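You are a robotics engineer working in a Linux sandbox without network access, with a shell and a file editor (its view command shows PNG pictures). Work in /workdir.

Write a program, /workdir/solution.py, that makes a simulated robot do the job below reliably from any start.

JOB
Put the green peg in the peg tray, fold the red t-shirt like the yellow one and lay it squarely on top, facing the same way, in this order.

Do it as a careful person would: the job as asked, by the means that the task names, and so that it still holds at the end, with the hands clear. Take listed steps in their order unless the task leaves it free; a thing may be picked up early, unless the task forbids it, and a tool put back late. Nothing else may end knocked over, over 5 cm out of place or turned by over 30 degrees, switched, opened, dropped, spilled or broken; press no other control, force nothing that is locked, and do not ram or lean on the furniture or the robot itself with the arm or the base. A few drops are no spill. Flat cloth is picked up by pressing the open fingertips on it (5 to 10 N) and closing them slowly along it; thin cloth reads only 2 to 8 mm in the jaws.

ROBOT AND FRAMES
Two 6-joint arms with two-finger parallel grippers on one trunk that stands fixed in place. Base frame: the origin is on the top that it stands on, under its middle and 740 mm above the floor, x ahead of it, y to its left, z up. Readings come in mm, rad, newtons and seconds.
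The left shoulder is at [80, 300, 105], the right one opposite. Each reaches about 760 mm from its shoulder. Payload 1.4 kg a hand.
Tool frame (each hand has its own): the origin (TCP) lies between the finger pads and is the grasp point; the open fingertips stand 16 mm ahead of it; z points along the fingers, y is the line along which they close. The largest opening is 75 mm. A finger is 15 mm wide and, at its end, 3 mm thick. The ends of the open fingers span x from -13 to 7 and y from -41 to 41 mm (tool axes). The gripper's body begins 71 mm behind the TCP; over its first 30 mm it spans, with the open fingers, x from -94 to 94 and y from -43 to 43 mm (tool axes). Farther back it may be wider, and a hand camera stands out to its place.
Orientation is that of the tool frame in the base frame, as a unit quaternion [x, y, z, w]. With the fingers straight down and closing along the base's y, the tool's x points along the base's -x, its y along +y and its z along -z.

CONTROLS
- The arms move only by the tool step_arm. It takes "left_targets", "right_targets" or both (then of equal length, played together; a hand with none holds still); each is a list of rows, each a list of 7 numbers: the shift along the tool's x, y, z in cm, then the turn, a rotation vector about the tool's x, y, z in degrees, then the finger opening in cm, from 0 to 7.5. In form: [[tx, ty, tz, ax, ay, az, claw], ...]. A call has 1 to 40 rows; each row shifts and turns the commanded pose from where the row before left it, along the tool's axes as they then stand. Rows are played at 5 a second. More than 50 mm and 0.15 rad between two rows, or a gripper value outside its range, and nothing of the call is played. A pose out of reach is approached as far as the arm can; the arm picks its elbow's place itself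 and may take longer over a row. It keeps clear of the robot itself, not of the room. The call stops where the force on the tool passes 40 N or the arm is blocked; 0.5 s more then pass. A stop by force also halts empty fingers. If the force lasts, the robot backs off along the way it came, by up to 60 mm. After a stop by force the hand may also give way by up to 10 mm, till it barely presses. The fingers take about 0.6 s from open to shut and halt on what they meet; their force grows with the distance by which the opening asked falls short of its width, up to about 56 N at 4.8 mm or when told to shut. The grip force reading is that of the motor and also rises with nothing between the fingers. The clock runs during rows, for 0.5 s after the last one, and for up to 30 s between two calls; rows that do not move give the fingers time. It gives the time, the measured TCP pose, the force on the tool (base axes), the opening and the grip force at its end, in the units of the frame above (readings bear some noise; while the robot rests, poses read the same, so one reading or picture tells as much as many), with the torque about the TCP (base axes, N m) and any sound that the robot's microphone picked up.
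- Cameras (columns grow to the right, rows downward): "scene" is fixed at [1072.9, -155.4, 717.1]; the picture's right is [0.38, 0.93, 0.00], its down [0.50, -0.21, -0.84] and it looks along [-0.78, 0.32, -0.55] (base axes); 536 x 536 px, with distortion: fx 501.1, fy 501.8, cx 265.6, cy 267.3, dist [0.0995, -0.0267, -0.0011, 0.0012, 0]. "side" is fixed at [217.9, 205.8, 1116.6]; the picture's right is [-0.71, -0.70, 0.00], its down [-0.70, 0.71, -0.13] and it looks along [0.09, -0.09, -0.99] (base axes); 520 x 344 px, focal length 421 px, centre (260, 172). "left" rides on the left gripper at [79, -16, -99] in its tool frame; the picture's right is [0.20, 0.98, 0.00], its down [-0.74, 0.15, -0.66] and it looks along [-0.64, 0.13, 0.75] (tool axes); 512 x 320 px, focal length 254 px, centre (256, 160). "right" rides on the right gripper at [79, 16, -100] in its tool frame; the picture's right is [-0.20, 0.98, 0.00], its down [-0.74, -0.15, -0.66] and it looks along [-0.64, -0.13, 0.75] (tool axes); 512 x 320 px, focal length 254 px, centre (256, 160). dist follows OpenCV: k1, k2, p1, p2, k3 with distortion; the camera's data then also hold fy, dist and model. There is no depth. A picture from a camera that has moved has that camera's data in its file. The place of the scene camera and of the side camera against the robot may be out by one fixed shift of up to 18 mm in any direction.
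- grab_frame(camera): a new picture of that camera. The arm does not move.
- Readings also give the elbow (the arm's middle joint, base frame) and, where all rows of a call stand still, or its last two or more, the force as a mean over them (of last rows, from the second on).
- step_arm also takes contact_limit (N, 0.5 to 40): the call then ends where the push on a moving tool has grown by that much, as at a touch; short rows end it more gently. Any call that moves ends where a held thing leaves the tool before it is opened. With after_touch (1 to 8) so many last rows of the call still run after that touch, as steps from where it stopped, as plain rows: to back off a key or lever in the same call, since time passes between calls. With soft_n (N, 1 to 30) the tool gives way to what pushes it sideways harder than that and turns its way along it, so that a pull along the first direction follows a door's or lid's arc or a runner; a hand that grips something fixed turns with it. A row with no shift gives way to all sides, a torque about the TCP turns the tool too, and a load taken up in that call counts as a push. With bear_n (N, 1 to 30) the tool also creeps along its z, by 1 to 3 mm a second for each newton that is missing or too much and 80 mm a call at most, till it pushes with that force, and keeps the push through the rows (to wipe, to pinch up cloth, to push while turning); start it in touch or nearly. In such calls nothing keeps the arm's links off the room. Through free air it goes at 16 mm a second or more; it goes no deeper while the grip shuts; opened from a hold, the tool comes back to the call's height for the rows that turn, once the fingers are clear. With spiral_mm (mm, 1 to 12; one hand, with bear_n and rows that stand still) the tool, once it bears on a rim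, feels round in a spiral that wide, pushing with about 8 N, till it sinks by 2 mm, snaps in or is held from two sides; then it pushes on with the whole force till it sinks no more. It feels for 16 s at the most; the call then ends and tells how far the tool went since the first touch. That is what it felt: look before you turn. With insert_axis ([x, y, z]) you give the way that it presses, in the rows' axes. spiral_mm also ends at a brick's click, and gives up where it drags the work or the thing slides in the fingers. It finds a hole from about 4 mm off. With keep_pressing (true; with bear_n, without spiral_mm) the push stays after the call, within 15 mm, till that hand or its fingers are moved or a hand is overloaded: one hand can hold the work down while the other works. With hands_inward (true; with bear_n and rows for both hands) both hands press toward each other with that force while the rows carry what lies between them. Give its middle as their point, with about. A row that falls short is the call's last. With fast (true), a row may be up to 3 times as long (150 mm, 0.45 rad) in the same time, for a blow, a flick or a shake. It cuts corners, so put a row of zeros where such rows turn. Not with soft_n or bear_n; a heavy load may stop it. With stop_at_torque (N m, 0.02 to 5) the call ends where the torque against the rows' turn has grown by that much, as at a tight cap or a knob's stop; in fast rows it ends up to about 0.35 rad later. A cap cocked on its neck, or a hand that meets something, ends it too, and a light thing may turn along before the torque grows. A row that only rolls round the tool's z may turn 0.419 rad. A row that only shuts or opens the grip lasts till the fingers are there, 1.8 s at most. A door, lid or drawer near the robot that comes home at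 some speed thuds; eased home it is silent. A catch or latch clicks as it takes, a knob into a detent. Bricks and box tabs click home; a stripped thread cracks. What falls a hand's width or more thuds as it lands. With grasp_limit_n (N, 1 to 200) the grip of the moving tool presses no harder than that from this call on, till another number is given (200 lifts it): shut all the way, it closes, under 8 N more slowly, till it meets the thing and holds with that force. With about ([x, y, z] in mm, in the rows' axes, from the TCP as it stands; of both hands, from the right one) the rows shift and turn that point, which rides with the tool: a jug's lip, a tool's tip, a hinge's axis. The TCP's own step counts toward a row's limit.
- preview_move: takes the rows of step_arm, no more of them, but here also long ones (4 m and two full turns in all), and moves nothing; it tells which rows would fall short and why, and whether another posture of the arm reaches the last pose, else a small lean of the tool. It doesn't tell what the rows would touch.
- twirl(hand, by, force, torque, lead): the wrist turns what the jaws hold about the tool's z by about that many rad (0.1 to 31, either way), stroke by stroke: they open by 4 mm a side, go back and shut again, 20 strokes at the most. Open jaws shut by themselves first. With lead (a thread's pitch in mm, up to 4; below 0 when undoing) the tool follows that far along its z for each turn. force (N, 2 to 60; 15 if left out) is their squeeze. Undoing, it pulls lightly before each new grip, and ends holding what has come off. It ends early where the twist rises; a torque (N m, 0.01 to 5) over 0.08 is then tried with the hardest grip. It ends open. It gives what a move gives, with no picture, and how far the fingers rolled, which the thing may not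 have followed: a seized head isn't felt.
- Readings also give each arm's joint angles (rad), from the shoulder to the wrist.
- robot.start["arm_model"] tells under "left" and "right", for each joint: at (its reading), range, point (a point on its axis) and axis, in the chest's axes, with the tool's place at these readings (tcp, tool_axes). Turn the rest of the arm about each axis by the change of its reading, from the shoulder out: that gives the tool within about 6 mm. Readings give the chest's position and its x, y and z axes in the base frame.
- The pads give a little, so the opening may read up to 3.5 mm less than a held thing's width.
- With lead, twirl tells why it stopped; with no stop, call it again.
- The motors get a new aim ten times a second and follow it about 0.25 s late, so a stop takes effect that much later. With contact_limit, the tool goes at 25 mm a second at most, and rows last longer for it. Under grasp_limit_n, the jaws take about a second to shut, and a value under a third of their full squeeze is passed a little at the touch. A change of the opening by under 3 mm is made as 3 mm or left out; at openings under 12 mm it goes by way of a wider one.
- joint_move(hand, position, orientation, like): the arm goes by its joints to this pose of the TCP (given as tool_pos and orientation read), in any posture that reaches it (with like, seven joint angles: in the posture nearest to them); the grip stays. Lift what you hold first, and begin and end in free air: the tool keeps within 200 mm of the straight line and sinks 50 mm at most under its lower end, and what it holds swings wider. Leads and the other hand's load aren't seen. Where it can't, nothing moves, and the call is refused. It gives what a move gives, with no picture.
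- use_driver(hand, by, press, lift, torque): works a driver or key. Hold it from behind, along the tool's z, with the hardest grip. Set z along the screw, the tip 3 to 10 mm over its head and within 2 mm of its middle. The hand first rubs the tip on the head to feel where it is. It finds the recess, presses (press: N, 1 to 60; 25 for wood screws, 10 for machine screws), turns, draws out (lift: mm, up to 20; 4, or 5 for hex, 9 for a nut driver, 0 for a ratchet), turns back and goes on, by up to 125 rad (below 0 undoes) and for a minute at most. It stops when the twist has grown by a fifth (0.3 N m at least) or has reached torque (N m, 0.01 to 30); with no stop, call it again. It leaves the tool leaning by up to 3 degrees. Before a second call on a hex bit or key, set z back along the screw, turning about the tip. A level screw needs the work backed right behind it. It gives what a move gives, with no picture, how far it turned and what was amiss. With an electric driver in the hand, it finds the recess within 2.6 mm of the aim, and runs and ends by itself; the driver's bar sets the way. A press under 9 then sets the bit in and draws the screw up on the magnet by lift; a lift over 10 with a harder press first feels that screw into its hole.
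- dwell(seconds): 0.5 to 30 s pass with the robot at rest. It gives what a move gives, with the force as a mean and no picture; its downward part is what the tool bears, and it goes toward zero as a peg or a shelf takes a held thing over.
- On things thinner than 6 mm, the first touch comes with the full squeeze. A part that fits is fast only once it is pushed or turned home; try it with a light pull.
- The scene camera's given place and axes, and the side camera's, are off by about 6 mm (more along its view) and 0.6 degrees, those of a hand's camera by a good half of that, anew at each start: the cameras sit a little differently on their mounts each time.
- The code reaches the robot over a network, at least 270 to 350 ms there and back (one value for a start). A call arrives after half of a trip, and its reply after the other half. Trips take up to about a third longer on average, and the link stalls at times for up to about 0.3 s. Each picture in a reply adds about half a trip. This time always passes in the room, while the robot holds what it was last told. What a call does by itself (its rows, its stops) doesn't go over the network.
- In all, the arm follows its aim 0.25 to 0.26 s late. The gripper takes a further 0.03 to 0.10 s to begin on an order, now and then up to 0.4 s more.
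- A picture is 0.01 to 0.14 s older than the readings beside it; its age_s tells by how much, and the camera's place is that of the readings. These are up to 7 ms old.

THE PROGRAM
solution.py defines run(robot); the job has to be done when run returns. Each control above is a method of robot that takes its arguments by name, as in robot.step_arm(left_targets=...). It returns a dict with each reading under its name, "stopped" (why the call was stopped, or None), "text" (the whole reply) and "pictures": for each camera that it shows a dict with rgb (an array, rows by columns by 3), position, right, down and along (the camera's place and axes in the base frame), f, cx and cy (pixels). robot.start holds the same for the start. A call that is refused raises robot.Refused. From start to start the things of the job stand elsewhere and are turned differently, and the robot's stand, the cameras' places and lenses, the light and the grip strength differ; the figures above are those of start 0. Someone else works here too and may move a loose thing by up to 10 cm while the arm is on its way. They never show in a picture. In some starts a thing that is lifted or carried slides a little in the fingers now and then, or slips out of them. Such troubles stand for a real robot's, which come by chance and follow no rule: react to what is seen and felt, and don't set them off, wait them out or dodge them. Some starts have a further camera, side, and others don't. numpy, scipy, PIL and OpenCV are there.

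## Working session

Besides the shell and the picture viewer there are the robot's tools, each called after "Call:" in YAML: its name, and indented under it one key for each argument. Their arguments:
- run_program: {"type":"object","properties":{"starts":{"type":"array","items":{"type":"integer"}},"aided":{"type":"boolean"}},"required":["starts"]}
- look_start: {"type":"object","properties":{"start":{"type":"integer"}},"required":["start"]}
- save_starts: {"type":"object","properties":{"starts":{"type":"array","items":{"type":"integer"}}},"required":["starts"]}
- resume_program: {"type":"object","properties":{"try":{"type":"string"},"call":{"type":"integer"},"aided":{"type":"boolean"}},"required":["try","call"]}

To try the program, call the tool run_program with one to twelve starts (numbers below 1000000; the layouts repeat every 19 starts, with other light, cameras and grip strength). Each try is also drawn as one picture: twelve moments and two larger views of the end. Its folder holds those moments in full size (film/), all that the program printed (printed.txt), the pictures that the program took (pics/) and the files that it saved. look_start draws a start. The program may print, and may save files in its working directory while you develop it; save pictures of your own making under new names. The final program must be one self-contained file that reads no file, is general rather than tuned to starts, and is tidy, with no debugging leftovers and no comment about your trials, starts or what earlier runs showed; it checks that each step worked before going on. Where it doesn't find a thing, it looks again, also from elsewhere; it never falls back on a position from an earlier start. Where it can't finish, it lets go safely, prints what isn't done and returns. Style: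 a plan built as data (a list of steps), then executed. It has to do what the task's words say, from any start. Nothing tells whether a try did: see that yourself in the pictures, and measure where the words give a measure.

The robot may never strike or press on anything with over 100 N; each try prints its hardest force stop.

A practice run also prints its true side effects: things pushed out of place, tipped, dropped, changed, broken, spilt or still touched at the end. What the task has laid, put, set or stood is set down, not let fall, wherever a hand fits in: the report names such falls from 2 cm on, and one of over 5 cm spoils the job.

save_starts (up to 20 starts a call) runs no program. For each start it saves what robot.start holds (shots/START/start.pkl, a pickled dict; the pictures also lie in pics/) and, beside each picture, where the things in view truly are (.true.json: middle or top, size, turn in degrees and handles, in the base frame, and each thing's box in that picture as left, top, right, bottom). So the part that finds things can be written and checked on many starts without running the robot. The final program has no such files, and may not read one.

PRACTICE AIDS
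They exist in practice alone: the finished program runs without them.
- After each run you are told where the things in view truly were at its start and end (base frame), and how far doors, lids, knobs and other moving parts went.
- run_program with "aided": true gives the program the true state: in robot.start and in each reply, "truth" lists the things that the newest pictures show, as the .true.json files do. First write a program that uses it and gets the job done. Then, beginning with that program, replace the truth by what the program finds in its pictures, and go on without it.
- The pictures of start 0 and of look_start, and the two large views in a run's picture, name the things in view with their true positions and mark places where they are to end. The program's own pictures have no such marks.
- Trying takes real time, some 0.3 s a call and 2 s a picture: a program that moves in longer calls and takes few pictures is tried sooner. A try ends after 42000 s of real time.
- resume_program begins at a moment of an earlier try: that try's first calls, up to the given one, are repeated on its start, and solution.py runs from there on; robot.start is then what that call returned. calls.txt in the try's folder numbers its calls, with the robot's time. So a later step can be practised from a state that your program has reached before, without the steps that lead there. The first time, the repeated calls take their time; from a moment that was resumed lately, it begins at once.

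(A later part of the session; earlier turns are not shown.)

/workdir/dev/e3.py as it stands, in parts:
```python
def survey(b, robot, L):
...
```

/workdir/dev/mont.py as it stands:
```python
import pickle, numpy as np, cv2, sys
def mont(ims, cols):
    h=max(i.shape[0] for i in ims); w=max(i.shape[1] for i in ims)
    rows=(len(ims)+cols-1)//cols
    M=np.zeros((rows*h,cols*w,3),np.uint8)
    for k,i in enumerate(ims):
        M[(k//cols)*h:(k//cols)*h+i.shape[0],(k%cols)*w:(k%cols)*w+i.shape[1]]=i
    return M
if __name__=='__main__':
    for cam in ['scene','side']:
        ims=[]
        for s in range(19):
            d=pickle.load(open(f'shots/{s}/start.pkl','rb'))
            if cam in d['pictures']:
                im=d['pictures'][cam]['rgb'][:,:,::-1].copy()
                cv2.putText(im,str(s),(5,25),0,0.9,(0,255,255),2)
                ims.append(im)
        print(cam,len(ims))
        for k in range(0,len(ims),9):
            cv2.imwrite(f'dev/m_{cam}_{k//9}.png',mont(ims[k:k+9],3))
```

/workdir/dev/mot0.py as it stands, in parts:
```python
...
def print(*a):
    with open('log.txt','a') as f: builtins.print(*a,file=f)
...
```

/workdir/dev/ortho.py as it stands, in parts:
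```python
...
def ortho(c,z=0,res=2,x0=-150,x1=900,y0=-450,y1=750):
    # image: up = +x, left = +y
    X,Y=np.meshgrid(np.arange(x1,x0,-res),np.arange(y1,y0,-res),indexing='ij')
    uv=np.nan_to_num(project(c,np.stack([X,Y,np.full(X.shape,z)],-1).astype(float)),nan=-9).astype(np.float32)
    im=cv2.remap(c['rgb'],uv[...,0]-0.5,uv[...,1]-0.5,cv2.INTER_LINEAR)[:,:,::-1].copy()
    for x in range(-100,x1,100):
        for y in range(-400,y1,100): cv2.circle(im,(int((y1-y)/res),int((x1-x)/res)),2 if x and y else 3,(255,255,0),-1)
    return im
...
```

Call:
run_program:
  starts: [2,6,18]
  aided: true

```text
start 2: the program ran to its end; ended at 265 s after 746 calls; force stops 0; side effects: none; picture: runs/006_start2/film.png
truly, at the start (base frame, mm): green peg middle [263.0, -172.0, 8.0], turned -179.0 degrees; peg tray top [401.0, 439.0, 5.0], turned 61.0 degrees; red t-shirt middle [369.0, 138.0, 26.0], its own corners (two of the hem, then the upper outer ends) [[369.0, 157.0, 1.0], [328.0, 104.0, 1.0], [302.0, 70.0, 5.0], [414.0, 226.0, 1.0]], the middle of its top edge [262.0, 95.0, 1.0], 24% lying open; peg tray middle [401.0, 439.0, 15.0], turned 61.0 degrees; blue peg middle [384.0, 454.0, 13.0], turned 64.0 degrees; folded yellow t-shirt middle [663.0, 351.0, 31.0], turned 50.0 degrees; folded blue t-shirt middle [658.0, 347.0, 10.0], turned 47.0 degrees
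truly, at the end (base frame, mm): green peg middle [263.0, -172.0, 8.0], turned -179.0 degrees; peg tray top [401.0, 439.0, 5.0], turned 61.0 degrees; red t-shirt middle [369.0, 138.0, 26.0], its own corners (two of the hem, then the upper outer ends) [[369.0, 157.0, 1.0], [328.0, 104.0, 1.0], [302.0, 70.0, 5.0], [414.0, 226.0, 1.0]], the middle of its top edge [262.0, 95.0, 1.0], 24% lying open; peg tray middle [401.0, 439.0, 15.0], turned 61.0 degrees; blue peg middle [384.0, 454.0, 13.0], turned 64.0 degrees; folded yellow t-shirt middle [663.0, 351.0, 31.0], turned 50.0 degrees; folded blue t-shirt middle [658.0, 347.0, 10.0], turned 47.0 degrees

start 6: the program ran to its end; ended at 279 s after 668 calls; force stops 0; side effects: none; picture: runs/006_start6/film.png
truly, at the start (base frame, mm): green peg middle [191.0, -144.0, 8.0], turned 41.0 degrees; peg tray top [422.0, 605.0, 5.0], turned 17.0 degrees; red t-shirt middle [394.0, 234.0, 26.0], its own corners (two of the hem, then the upper outer ends) [[389.0, 253.0, 1.0], [361.0, 192.0, 1.0], [344.0, 153.0, 5.0], [416.0, 331.0, 1.0]], the middle of its top edge [300.0, 168.0, 1.0], 24% lying open; folded yellow t-shirt middle [658.0, 424.0, 31.0], turned 53.0 degrees; folded blue t-shirt middle [652.0, 419.0, 10.0], turned 50.0 degrees; peg tray middle [422.0, 605.0, 15.0], turned 17.0 degrees; blue peg middle [420.0, 627.0, 13.0], turned 20.0 degrees
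truly, at the end (base frame, mm): green peg middle [191.0, -144.0, 8.0], turned 41.0 degrees; peg tray top [422.0, 605.0, 5.0], turned 17.0 degrees; red t-shirt middle [394.0, 234.0, 26.0], its own corners (two of the hem, then the upper outer ends) [[389.0, 253.0, 1.0], [361.0, 192.0, 1.0], [344.0, 153.0, 5.0], [416.0, 331.0, 1.0]], the middle of its top edge [300.0, 168.0, 1.0], 24% lying open; folded yellow t-shirt middle [658.0, 424.0, 31.0], turned 53.0 degrees; folded blue t-shirt middle [652.0, 419.0, 10.0], turned 50.0 degrees; peg tray middle [422.0, 605.0, 15.0], turned 17.0 degrees; blue peg middle [420.0, 627.0, 13.0], turned 20.0 degrees

start 18: the program ran to its end; ended at 257 s after 801 calls; force stops 0; side effects: none; picture: runs/006_start18/film.png
truly, at the start (base frame, mm): green peg middle [191.0, 6.0, 8.0], turned -164.0 degrees; peg tray top [427.0, 518.0, 5.0], turned 10.0 degrees; red t-shirt middle [399.0, 123.0, 26.0], its own corners (two of the hem, then the upper outer ends) [[398.0, 142.0, 1.0], [359.0, 88.0, 1.0], [335.0, 54.0, 5.0], [439.0, 211.0, 1.0]], the middle of its top edge [294.0, 77.0, 1.0], 24% lying open; folded yellow t-shirt middle [565.0, 259.0, 31.0], turned 47.0 degrees; folded blue t-shirt middle [564.0, 255.0, 10.0], turned 45.0 degrees; peg tray middle [427.0, 518.0, 15.0], turned 10.0 degrees; blue peg middle [428.0, 541.0, 13.0], turned 13.0 degrees
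truly, at the end (base frame, mm): green peg middle [191.0, 6.0, 8.0], turned -164.0 degrees; peg tray top [427.0, 518.0, 5.0], turned 10.0 degrees; red t-shirt middle [399.0, 123.0, 26.0], its own corners (two of the hem, then the upper outer ends) [[398.0, 142.0, 1.0], [359.0, 88.0, 1.0], [335.0, 54.0, 5.0], [439.0, 211.0, 1.0]], the middle of its top edge [294.0, 77.0, 1.0], 24% lying open; folded yellow t-shirt middle [565.0, 259.0, 31.0], turned 47.0 degrees; folded blue t-shirt middle [564.0, 255.0, 10.0], turned 45.0 degrees; peg tray middle [427.0, 518.0, 15.0], turned 10.0 degrees; blue peg middle [428.0, 541.0, 13.0], turned 13.0 degrees
```

```bash
ls -la --time-style=full-iso /workdir/runs | tail -14
```

```text
drwxr-xr-x  4 agent agent 4096 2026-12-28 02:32:15.009373693 +0000 004_start4
drwxr-xr-x  4 agent agent 4096 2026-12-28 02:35:09.013381032 +0000 004_start9
drwxr-xr-x  4 agent agent 4096 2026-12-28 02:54:38.633430365 +0000 005_start0
drwxr-xr-x  4 agent agent 4096 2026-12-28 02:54:49.517430824 +0000 005_start1
drwxr-xr-x  4 agent agent 4096 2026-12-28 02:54:04.093428908 +0000 005_start10
drwxr-xr-x  4 agent agent 4096 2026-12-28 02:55:48.213433300 +0000 005_start12
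drwxr-xr-x  4 agent agent 4096 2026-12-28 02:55:38.881432906 +0000 005_start13
drwxr-xr-x  4 agent agent 4096 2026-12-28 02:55:33.397432675 +0000 005_start14
drwxr-xr-x  4 agent agent 4096 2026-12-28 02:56:49.085435867 +0000 005_start16
drwxr-xr-x  4 agent agent 4096 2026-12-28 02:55:02.853431387 +0000 005_start3
drwxr-xr-x  4 agent agent 4096 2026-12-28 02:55:10.129431693 +0000 005_start9
drwxr-xr-x  4 agent agent 4096 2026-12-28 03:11:08.893472133 +0000 006_start18
drwxr-xr-x  4 agent agent 4096 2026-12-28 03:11:08.093472099 +0000 006_start2
drwxr-xr-x  4 agent agent 4096 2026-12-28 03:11:10.453472198 +0000 006_start6
```

```bash
cd /workdir; for s in 0 10 16 12 3 9 13 1 14; do echo "-- $s"; grep -A2 "down shut\|lift rows" runs/005_start$s/log.txt | cut -c1-130; done; cat > dev/show.py <<'E'
import cv2,sys,glob,json,numpy as np
sys.path.insert(0,'/workdir/dev')
from mont import mont
from ortho import ortho
def load(f):
    c=json.load(open(f[:-4]+'.json')); c['rgb']=cv2.imread(f)[:,:,::-1].copy(); return c
if __name__=='__main__':
    run,cam,idx=sys.argv[1],sys.argv[2],int(sys.argv[3]); raw=len(sys.argv)>4
    ims=[]
    for d in sorted(glob.glob(f'/workdir/runs/{run}_start*'),key=lambda d:int(d.split('start')[1])):
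        fs=sorted(glob.glob(f'{d}/pics/*_{cam}.png'))
        try: c=load(fs[idx])
        except IndexError: continue
        im=cv2.resize(c['rgb'][:,:,::-1],None,fx=.75,fy=.75,interpolation=cv2.INTER_AREA) if raw else ortho(c,z=3,res=1.7,x0=0,x1=680,y0=-280,y1=400)
        cv2.putText(im,d.split('start')[1],(5,25),0,0.9,(0,255,255),2); ims.append(im)
    cv2.imwrite('/workdir/dev/o.png',mont(ims,3 if len(ims)<10 else 4))
E
python3 dev/show.py 005 side -1; cp dev/o.png dev/o2.png;  python3 dev/show.py 005 scene 1 raw
```

```text
-- 0
[7.9s real 182] down shut rows 9 stopped=None []
     right at [298.7 -35.4  19.5] err [1.1 0.5 7.5] [ 0.3 -0.7 -0.5] open 0.0 F [1.4, 1.3, 1.6] 42.0
     left at [292.5 206.9  17.8] err [2.2 1.2 5.8] [ 0.4 -0.9  0.8] open 4.1 F [-1.9, 1.8, 2.8] 56.4
[12.0s real 349] lift rows 16 stopped=None []
     left at [604.6  -9.2 359.7] err [ -3.5   4.9 -20.3] [1.3 4.2 0.2] open 4.1 F [-4.2, 3.5, -3.8] 55.8
     right at [ 390.5 -222.1  375.8] err [-5.5  4.2 -4.2] [0.3 1.2 2.1] open 0.0 F [-3.3, -1.4, -7.2] 42.0
-- 10
[8.2s real 175] down shut rows 9 stopped=None []
     right at [309.   -5.1  20. ] err [-0.1  1.1  8. ] [ 0.8 -0.4 -0.5] open 0.0 F [0.7, 0.5, 2.1] 43.4
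     left at [333.1 237.4  17.4] err [0.9 3.1 5.4] [ 0.5 -0.8  0.7] open 4.5 F [-2.8, 0.8, 1.4] 55.7
[12.1s real 328] lift rows 14 stopped=None []
     left at [364.7 232.6 377.8] err [  4.1  -0.7 -12.2] [-1.3  2.7  1.2] open 4.2 F [0.3, -0.6, -3.4] 55.8
     right at [148.9  22.8 377.5] err [  0.4   1.6 -12.5] [-3.   0.8  1. ] open 0.0 F [0.8, -0.3, -0.7] 42.6
-- 16
[7.9s real 172] down shut rows 9 stopped=None []
     right at [302.1 -49.8  19.6] err [2.2 2.9 7.6] [ 1.  -0.4  0.3] open 0.0 F [-0.1, -1.1, 1.9] 38.0
     left at [357.  183.3  20.6] err [ 5.3 -0.1  8.6] [-0.5 -1.5  0.6] open 4.4 F [-1.9, 1.4, 4.1] 54.6
[15.1s real 463] lift rows 31 stopped=None []
     left at [600.3 -15.3 363.1] err [ -7.8  -1.2 -16.9] [ 0.5  4.1 -1.1] open 4.2 F [-5.8, 4.7, -5.2] 54.1
     right at [ 390.2 -224.4  377.8] err [-5.8  1.9 -2.2] [0.5 0.9 0. ] open 0.0 F [-4.0, 0.5, -7.0] 37.9
-- 12
[7.7s real 182] down shut rows 9 stopped=None []
     right at [307.9  -3.6  22.2] err [ 0.5  1.8 10.2] [ 0.9 -0.2  0.4] open 1.9 F [-0.8, 0.1, 3.1] 56.8
     left at [330.5 235.7  18.4] err [ 7.6 -0.1  6.4] [ 0.3 -1.9  0.7] open 4.0 F [1.8, 0.0, 5.3] 57.2
[10.7s real 371] lift rows 11 stopped=None []
     left at [361.6 230.1 376.2] err [  1.   -3.2 -13.8] [-2.1  3.1  1.2] open 4.0 F [-1.5, 1.7, -4.0] 56.9
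     right at [157.4  22.3 386.7] err [ 8.9  1.1 -3.3] [-0.3  0.4 -3.4] open 1.6 F [0.5, -1.1, -4.0] 57.2
-- 3
[7.2s real 157] down shut rows 9 stopped=None []
     right at [269.3  35.8  19.7] err [-2.1  3.4  7.7] [ 0.8  0.  -0.9] open 2.8 F [1.2, 3.4, 4.7] 54.1
     left at [276.2 275.7  18.2] err [8.3 1.6 6.2] [ 0.4 -1.8  0.4] open 4.3 F [1.1, 0.4, 6.1] 54.3
[11.1s real 329] lift rows 15 stopped=None []
     left at [597.1 -12.  373.8] err [-11.    2.1  -6.2] [-0.6  3.9 -0.2] open 4.0 F [-2.1, -0.4, 1.4] 54.6
     right at [ 395.4 -217.8  377.4] err [-0.6  8.5 -2.6] [1.7 0.7 0.7] open 2.8 F [-2.8, 0.5, -8.0] 54.0
-- 9
[7.2s real 146] down shut rows 9 stopped=None []
     right at [313.   66.7  23.3] err [ 0.   0.3 11.3] [ 0.7 -1.1  0.2] open 0.0 F [-1.7, -1.0, 1.9] 35.9
     left at [345.6 304.1  20.8] err [ 5.8 -2.5  8.8] [-0.7 -1.3 -0.4] open 4.4 F [0.7, -1.0, 4.7] 50.3
[11.8s real 327] lift rows 18 stopped=None []
     left at [607.6  -7.1 366.3] err [ -0.5   7.  -13.7] [1.3 3.8 1.2] open 4.2 F [-2.0, 2.0, -1.2] 50.3
     right at [ 393.5 -226.4  374.6] err [-2.5 -0.1 -5.4] [-0.1  1.3 -0.6] open 0.0 F [-2.7, -0.4, -3.7] 35.3
-- 13
[11.0s real 308] down shut rows 9 stopped=None []
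     right at [306.2  57.9  23.4] err [-1.2  2.5 11.4] [ 0.7 -0.5 -0.6] open 0.0 F [-0.5, -0.3, 1.8] 35.5
     left at [307.  299.6  17.1] err [3.1 2.5 5.1] [ 0.5 -0.8  1.1] open 6.0 F [0.4, 0.7, 2.1] 9.5
[15.1s real 441] lift rows 16 stopped=None []
     left at [614.3 -20.  312.2] err [ -8.    8.3 -17.8] [1.7 4.3 1. ] open 5.8 F [-4.7, 3.0, -4.7] 8.9
     right at [ 411.5 -246.8  330. ] err [ 1.4 -6.4  0. ] [-2.2 -0.5 -0.6] open 0.0 F [-4.0, -0.9, -5.5] 36.2
-- 1
[6.1s real 158] down shut rows 9 stopped=None []
     right at [237.4  21.2  20.4] err [-2.6  2.1  8.4] [ 0.8 -0.   0.6] open 1.7 F [-0.1, 0.4, 2.7] 56.9
     left at [367.4 226.1  18.8] err [1.6 0.7 6.8] [-0.7 -0.7 -0.3] open 4.6 F [-2.5, 1.3, 1.4] 56.5
[11.5s real 366] lift rows 22 stopped=None []
     left at [611.8 -29.2 308.4] err [-10.5  -0.9 -21.6] [3.7 3.9 0.1] open 4.3 F [-9.8, 3.6, -7.6] 57.4
     right at [ 403.  -232.4  324.3] err [-7.1  8.  -5.7] [ 1.8  1.4 -0.4] open 1.7 F [-3.1, 0.6, -6.0] 57.2
-- 14
[10.6s real 301] down shut rows 9 stopped=None []
     right at [296.4  45.1  20.6] err [-2.1  2.2  8.6] [0.8 0.1 0.7] open 2.5 F [-2.1, -1.6, 1.4] 24.7
     left at [421.1 251.9  20.4] err [ 1.6 -0.3  8.4] [ 0.6 -0.8 -0.7] open 4.3 F [0.8, -0.1, 3.5] 56.9
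[15.9s real 481] lift rows 22 stopped=None []
     left at [594.1 -12.  373.1] err [-14.    2.1  -6.9] [ 0.   4.1 -1.3] open 4.1 F [-0.9, -0.4, 0.6] 57.1
     right at [ 398.4 -221.3  375. ] err [ 2.4  5.  -5. ] [ 0.6  0.7 -0.9] open 2.5 F [0.0, 1.0, -4.9] 24.5
```

View /workdir/dev/o2.png

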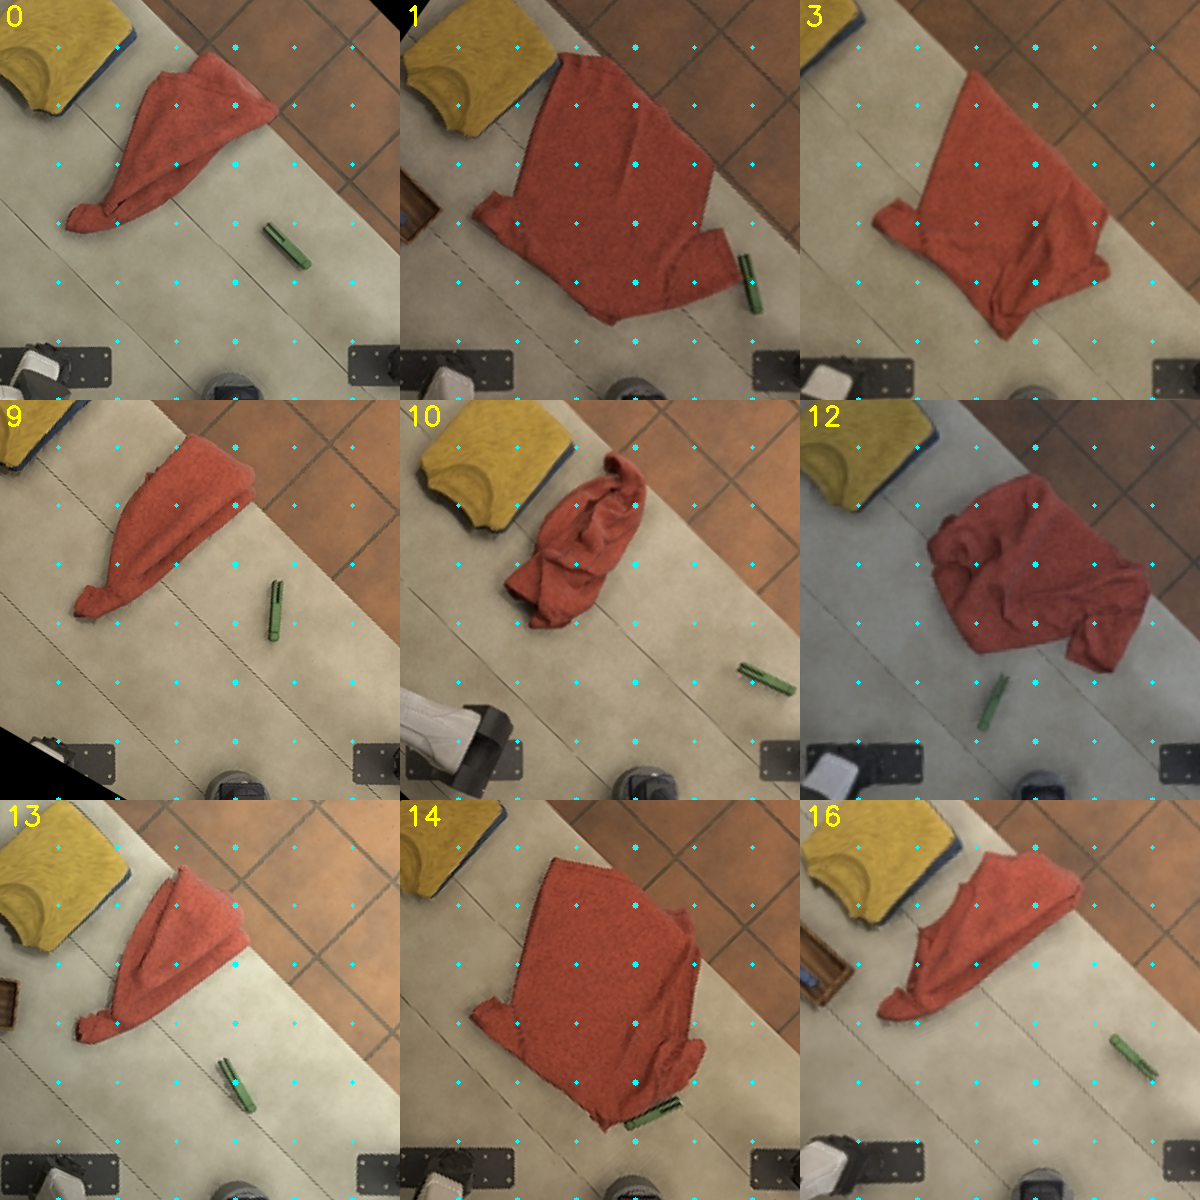

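View /workdir/dev/o.png

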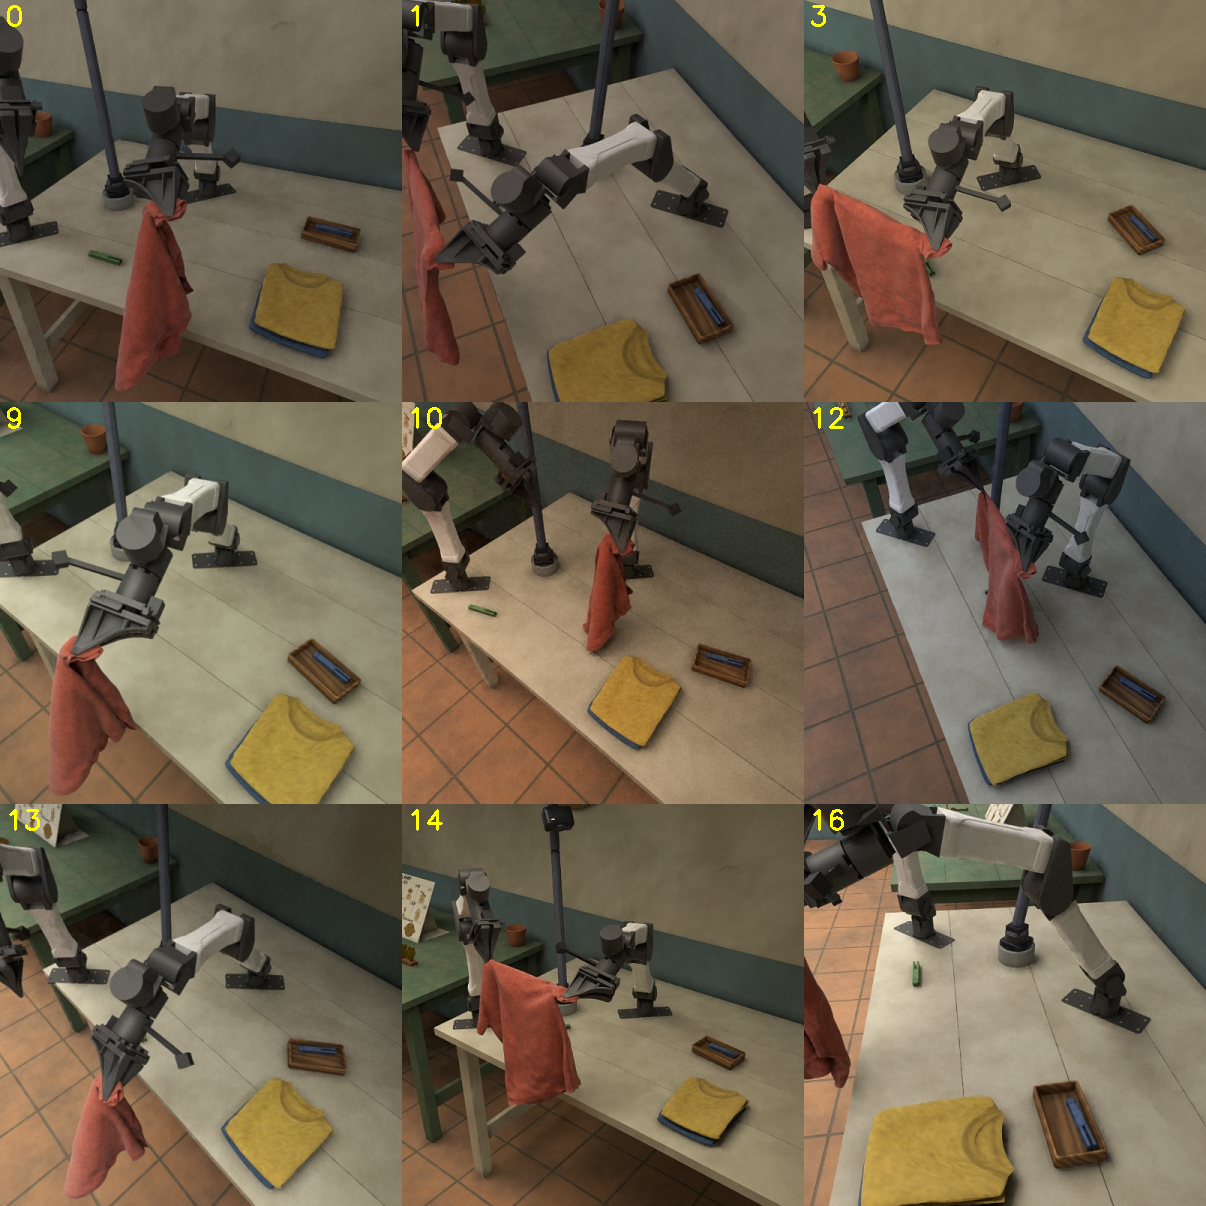

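```bash
cd /workdir
grep "^\[" runs/005_start1/log.txt runs/005_start14/log.txt| cut -c1-90; head -5 runs/006_start2/log.txt | cut -c1-400 | tail -2; python3 - <<'E'
import pickle,re,collections
D=[]
for s in (2,6,18): D+=pickle.load(open(f'runs/006_start{s}/survey.pkl','rb'))
print(len(D))
C=collections.Counter(re.sub(r'[\d.]+','#',t)[:260] for p,t in D)
for k,v in C.most_common(12): print(v,k)
for p,t in D[:6]: print(t)
E
```

```text
runs/005_start1/log.txt:[2.5s real 7] over rows 8 stopped=None []
runs/005_start1/log.txt:[6.1s real 158] down shut rows 9 stopped=None []
runs/005_start1/log.txt:[11.5s real 366] lift rows 22 stopped=None []
runs/005_start1/log.txt:[17.7s real 522] lay rows 21 stopped=None []
runs/005_start1/log.txt:[21.3s real 537] park rows 13 stopped=None []
runs/005_start14/log.txt:[2.8s real 7] over rows 9 stopped=None []
runs/005_start14/log.txt:[10.6s real 301] down shut rows 9 stopped=None []
runs/005_start14/log.txt:[15.9s real 481] lift rows 22 stopped=None []
runs/005_start14/log.txt:[21.6s real 608] lay rows 20 stopped=None []
runs/005_start14/log.txt:[25.3s real 621] park rows 14 stopped=None []
every row is in reach
every row is in reach
2212
1568 every row is in reach
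235 left hand would fall short: row # (row #: the arm would meet the other arm; short by # mm and # rad; another posture of the arm reaches the last pose)
59 right hand would fall short: row # (row #: the arm would meet the other arm; short by # mm and # rad; another posture of the arm reaches the last pose)
22 left hand would fall short: row #, #, # (row #: the arm would meet the robot's body; short by # mm and # rad; another posture of the arm reaches the last pose)
21 left hand would fall short: row #, # (row #: the arm would meet the robot's body; short by # mm and # rad; another posture of the arm reaches the last pose)
20 left hand would fall short: row # (row #: the arm would meet the robot's body; short by # mm and # rad; another posture of the arm reaches the last pose)
13 left hand would fall short: row #, #, #, #, # (row #: the arm would meet the robot's body; short by # mm and # rad; another posture of the arm reaches the last pose)
11 left hand would fall short: row #, #, #, #, #, #, #, #, #, #, #, #, #, #, #, #, #, #, #, #, #, #, #, #, #, #, #, #, #, #, #, # (row #: the arm would meet the robot's body; short by # mm and # rad; another posture of the arm reaches the last pose)
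11 left hand would fall short: row #, #, #, #, #, #, #, #, #, #, #, #, #, #, #, #, #, #, #, #, #, #, #, #, #, #, #, #, #, #, # (row #: the arm would meet the robot's body; short by # mm and # rad; another posture of the arm reaches the last pose)
10 left hand would fall short: row #, #, #, # (row #: the arm would meet the robot's body; short by # mm and # rad; another posture of the arm reaches the last pose)
9 right hand would fall short: row #, #, # (row #: the arm would meet the robot's body; short by # mm and # rad; another posture of the arm reaches the last pose)
9 right hand would fall short: row #, # (row #: the arm would meet the robot's body; short by # mm and # rad; another posture of the arm reaches the last pose)
every row is in reach
every row is in reach
left hand would fall short: row 7, 8, 9, 10, 11, 12, 13, 14, 15, 16 (row 7: the arm would meet the robot's body; short by 24.0 mm and 0.314 rad; another posture of the arm reaches the last pose)
every row is in reach
every row is in reach
left hand would fall short: row 8 (row 8: the arm would meet the robot's body; short by 9.0 mm and 0.052 rad; another posture of the arm reaches the last pose)
```

```bash
cd /workdir; python3 - <<'E'
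import cv2,sys,glob
sys.path.insert(0,'dev')
from mont import mont
ims=[]
for f,x,y in [('runs/005_start1/pics/*_scene.png',20,130),('runs/005_start9/pics/*_scene.png',50,160),('runs/005_start13/pics/*_scene.png',80,190),('runs/005_start0/pics/*_scene.png',130,100)]:
    im=cv2.imread(sorted(glob.glob(f))[1])[y:y+210,x:x+210]; ims.append(cv2.resize(im,None,fx=2,fy=2,interpolation=cv2.INTER_CUBIC))
for s,x,y in [(17,380,0),(9,330,0),(15,280,0),(2,160,0)]:
    im=cv2.imread(f'shots/{s}/pics/000_side.png')[y:y+140,x:x+140]; ims.append(cv2.resize(im,None,fx=3,fy=3,interpolation=cv2.INTER_CUBIC))
M=mont(ims,4); cv2.imwrite('dev/o.png',(255*(M/255.)**0.65).astype('uint8'))
E
```

```text
(no output)
```

View /workdir/dev/o.png

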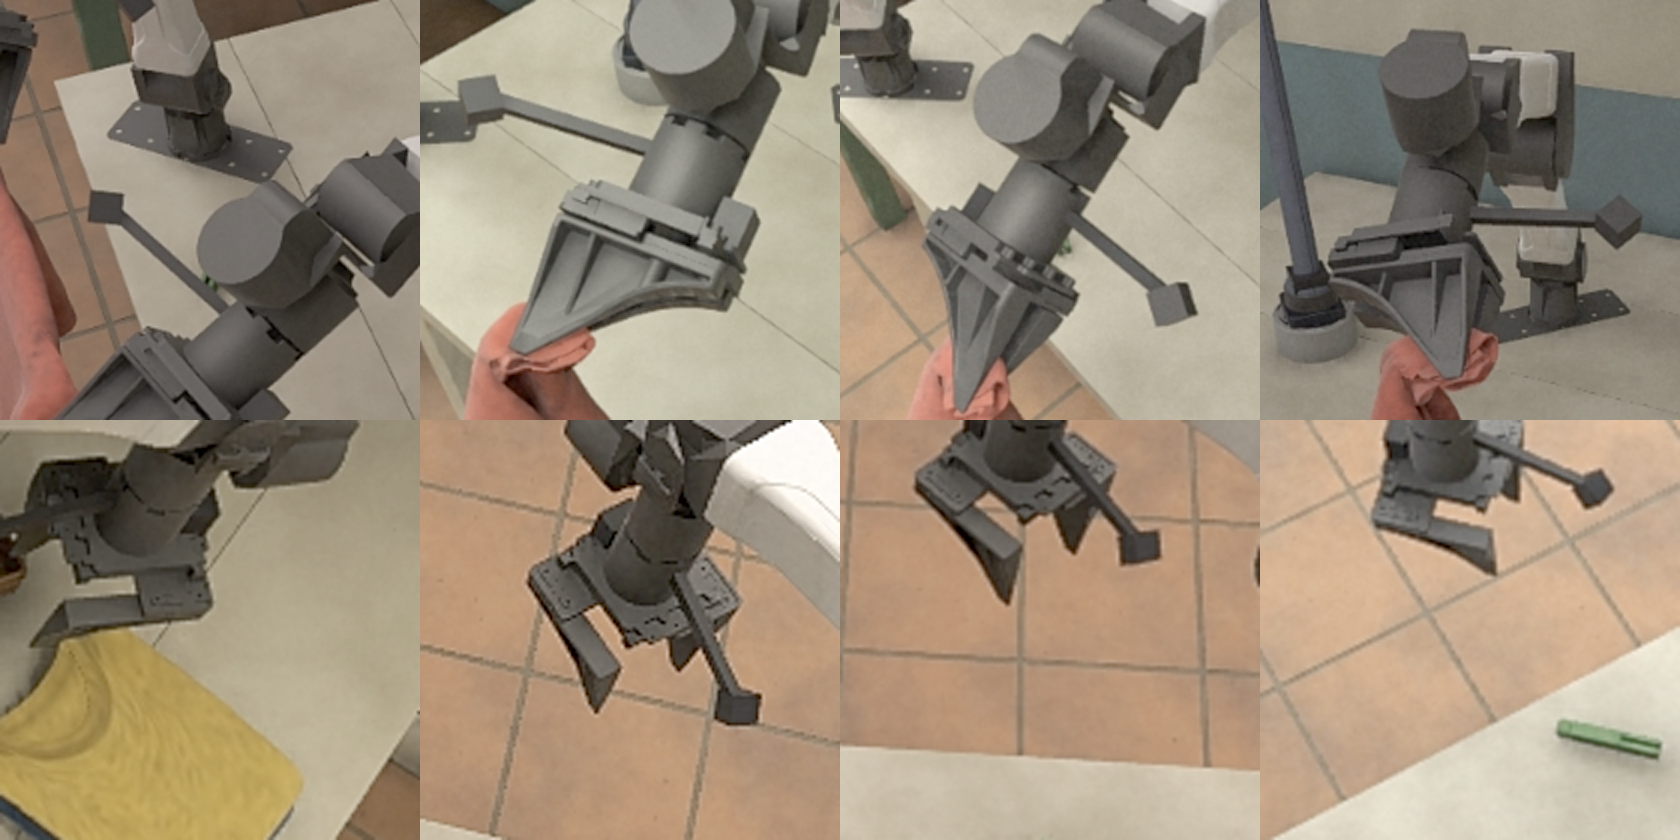

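```bash
cd /workdir; ls; ls dev runs; wc -l dev/*.py
```

```text
dev
pics
runs
shots
solution.py
start0
dev:
e1.py
e2.py
e3.py
fake.py
kin.py
m_scene_0.png
m_scene_1.png
m_scene_2.png
m_side_0.png
m_side_1.png
m_side_2.png
mont.py
mot0.py
o.png
o2.png
opt0.py
ortho.py
show.py
tr.py

runs:
002_start0
003_start0
003_start10
003_start3
003_start5
004_start0
004_start1
004_start10
004_start12
004_start13
004_start15
004_start16
004_start3
004_start4
004_start9
005_start0
005_start1
005_start10
005_start12
005_start13
005_start14
005_start16
005_start3
005_start9
006_start18
006_start2
006_start6
   30 dev/e1.py
   46 dev/e2.py
   99 dev/e3.py
   33 dev/fake.py
   57 dev/kin.py
   20 dev/mont.py
  113 dev/mot0.py
  115 dev/opt0.py
   24 dev/ortho.py
   16 dev/show.py
   16 dev/tr.py
  569 total
```

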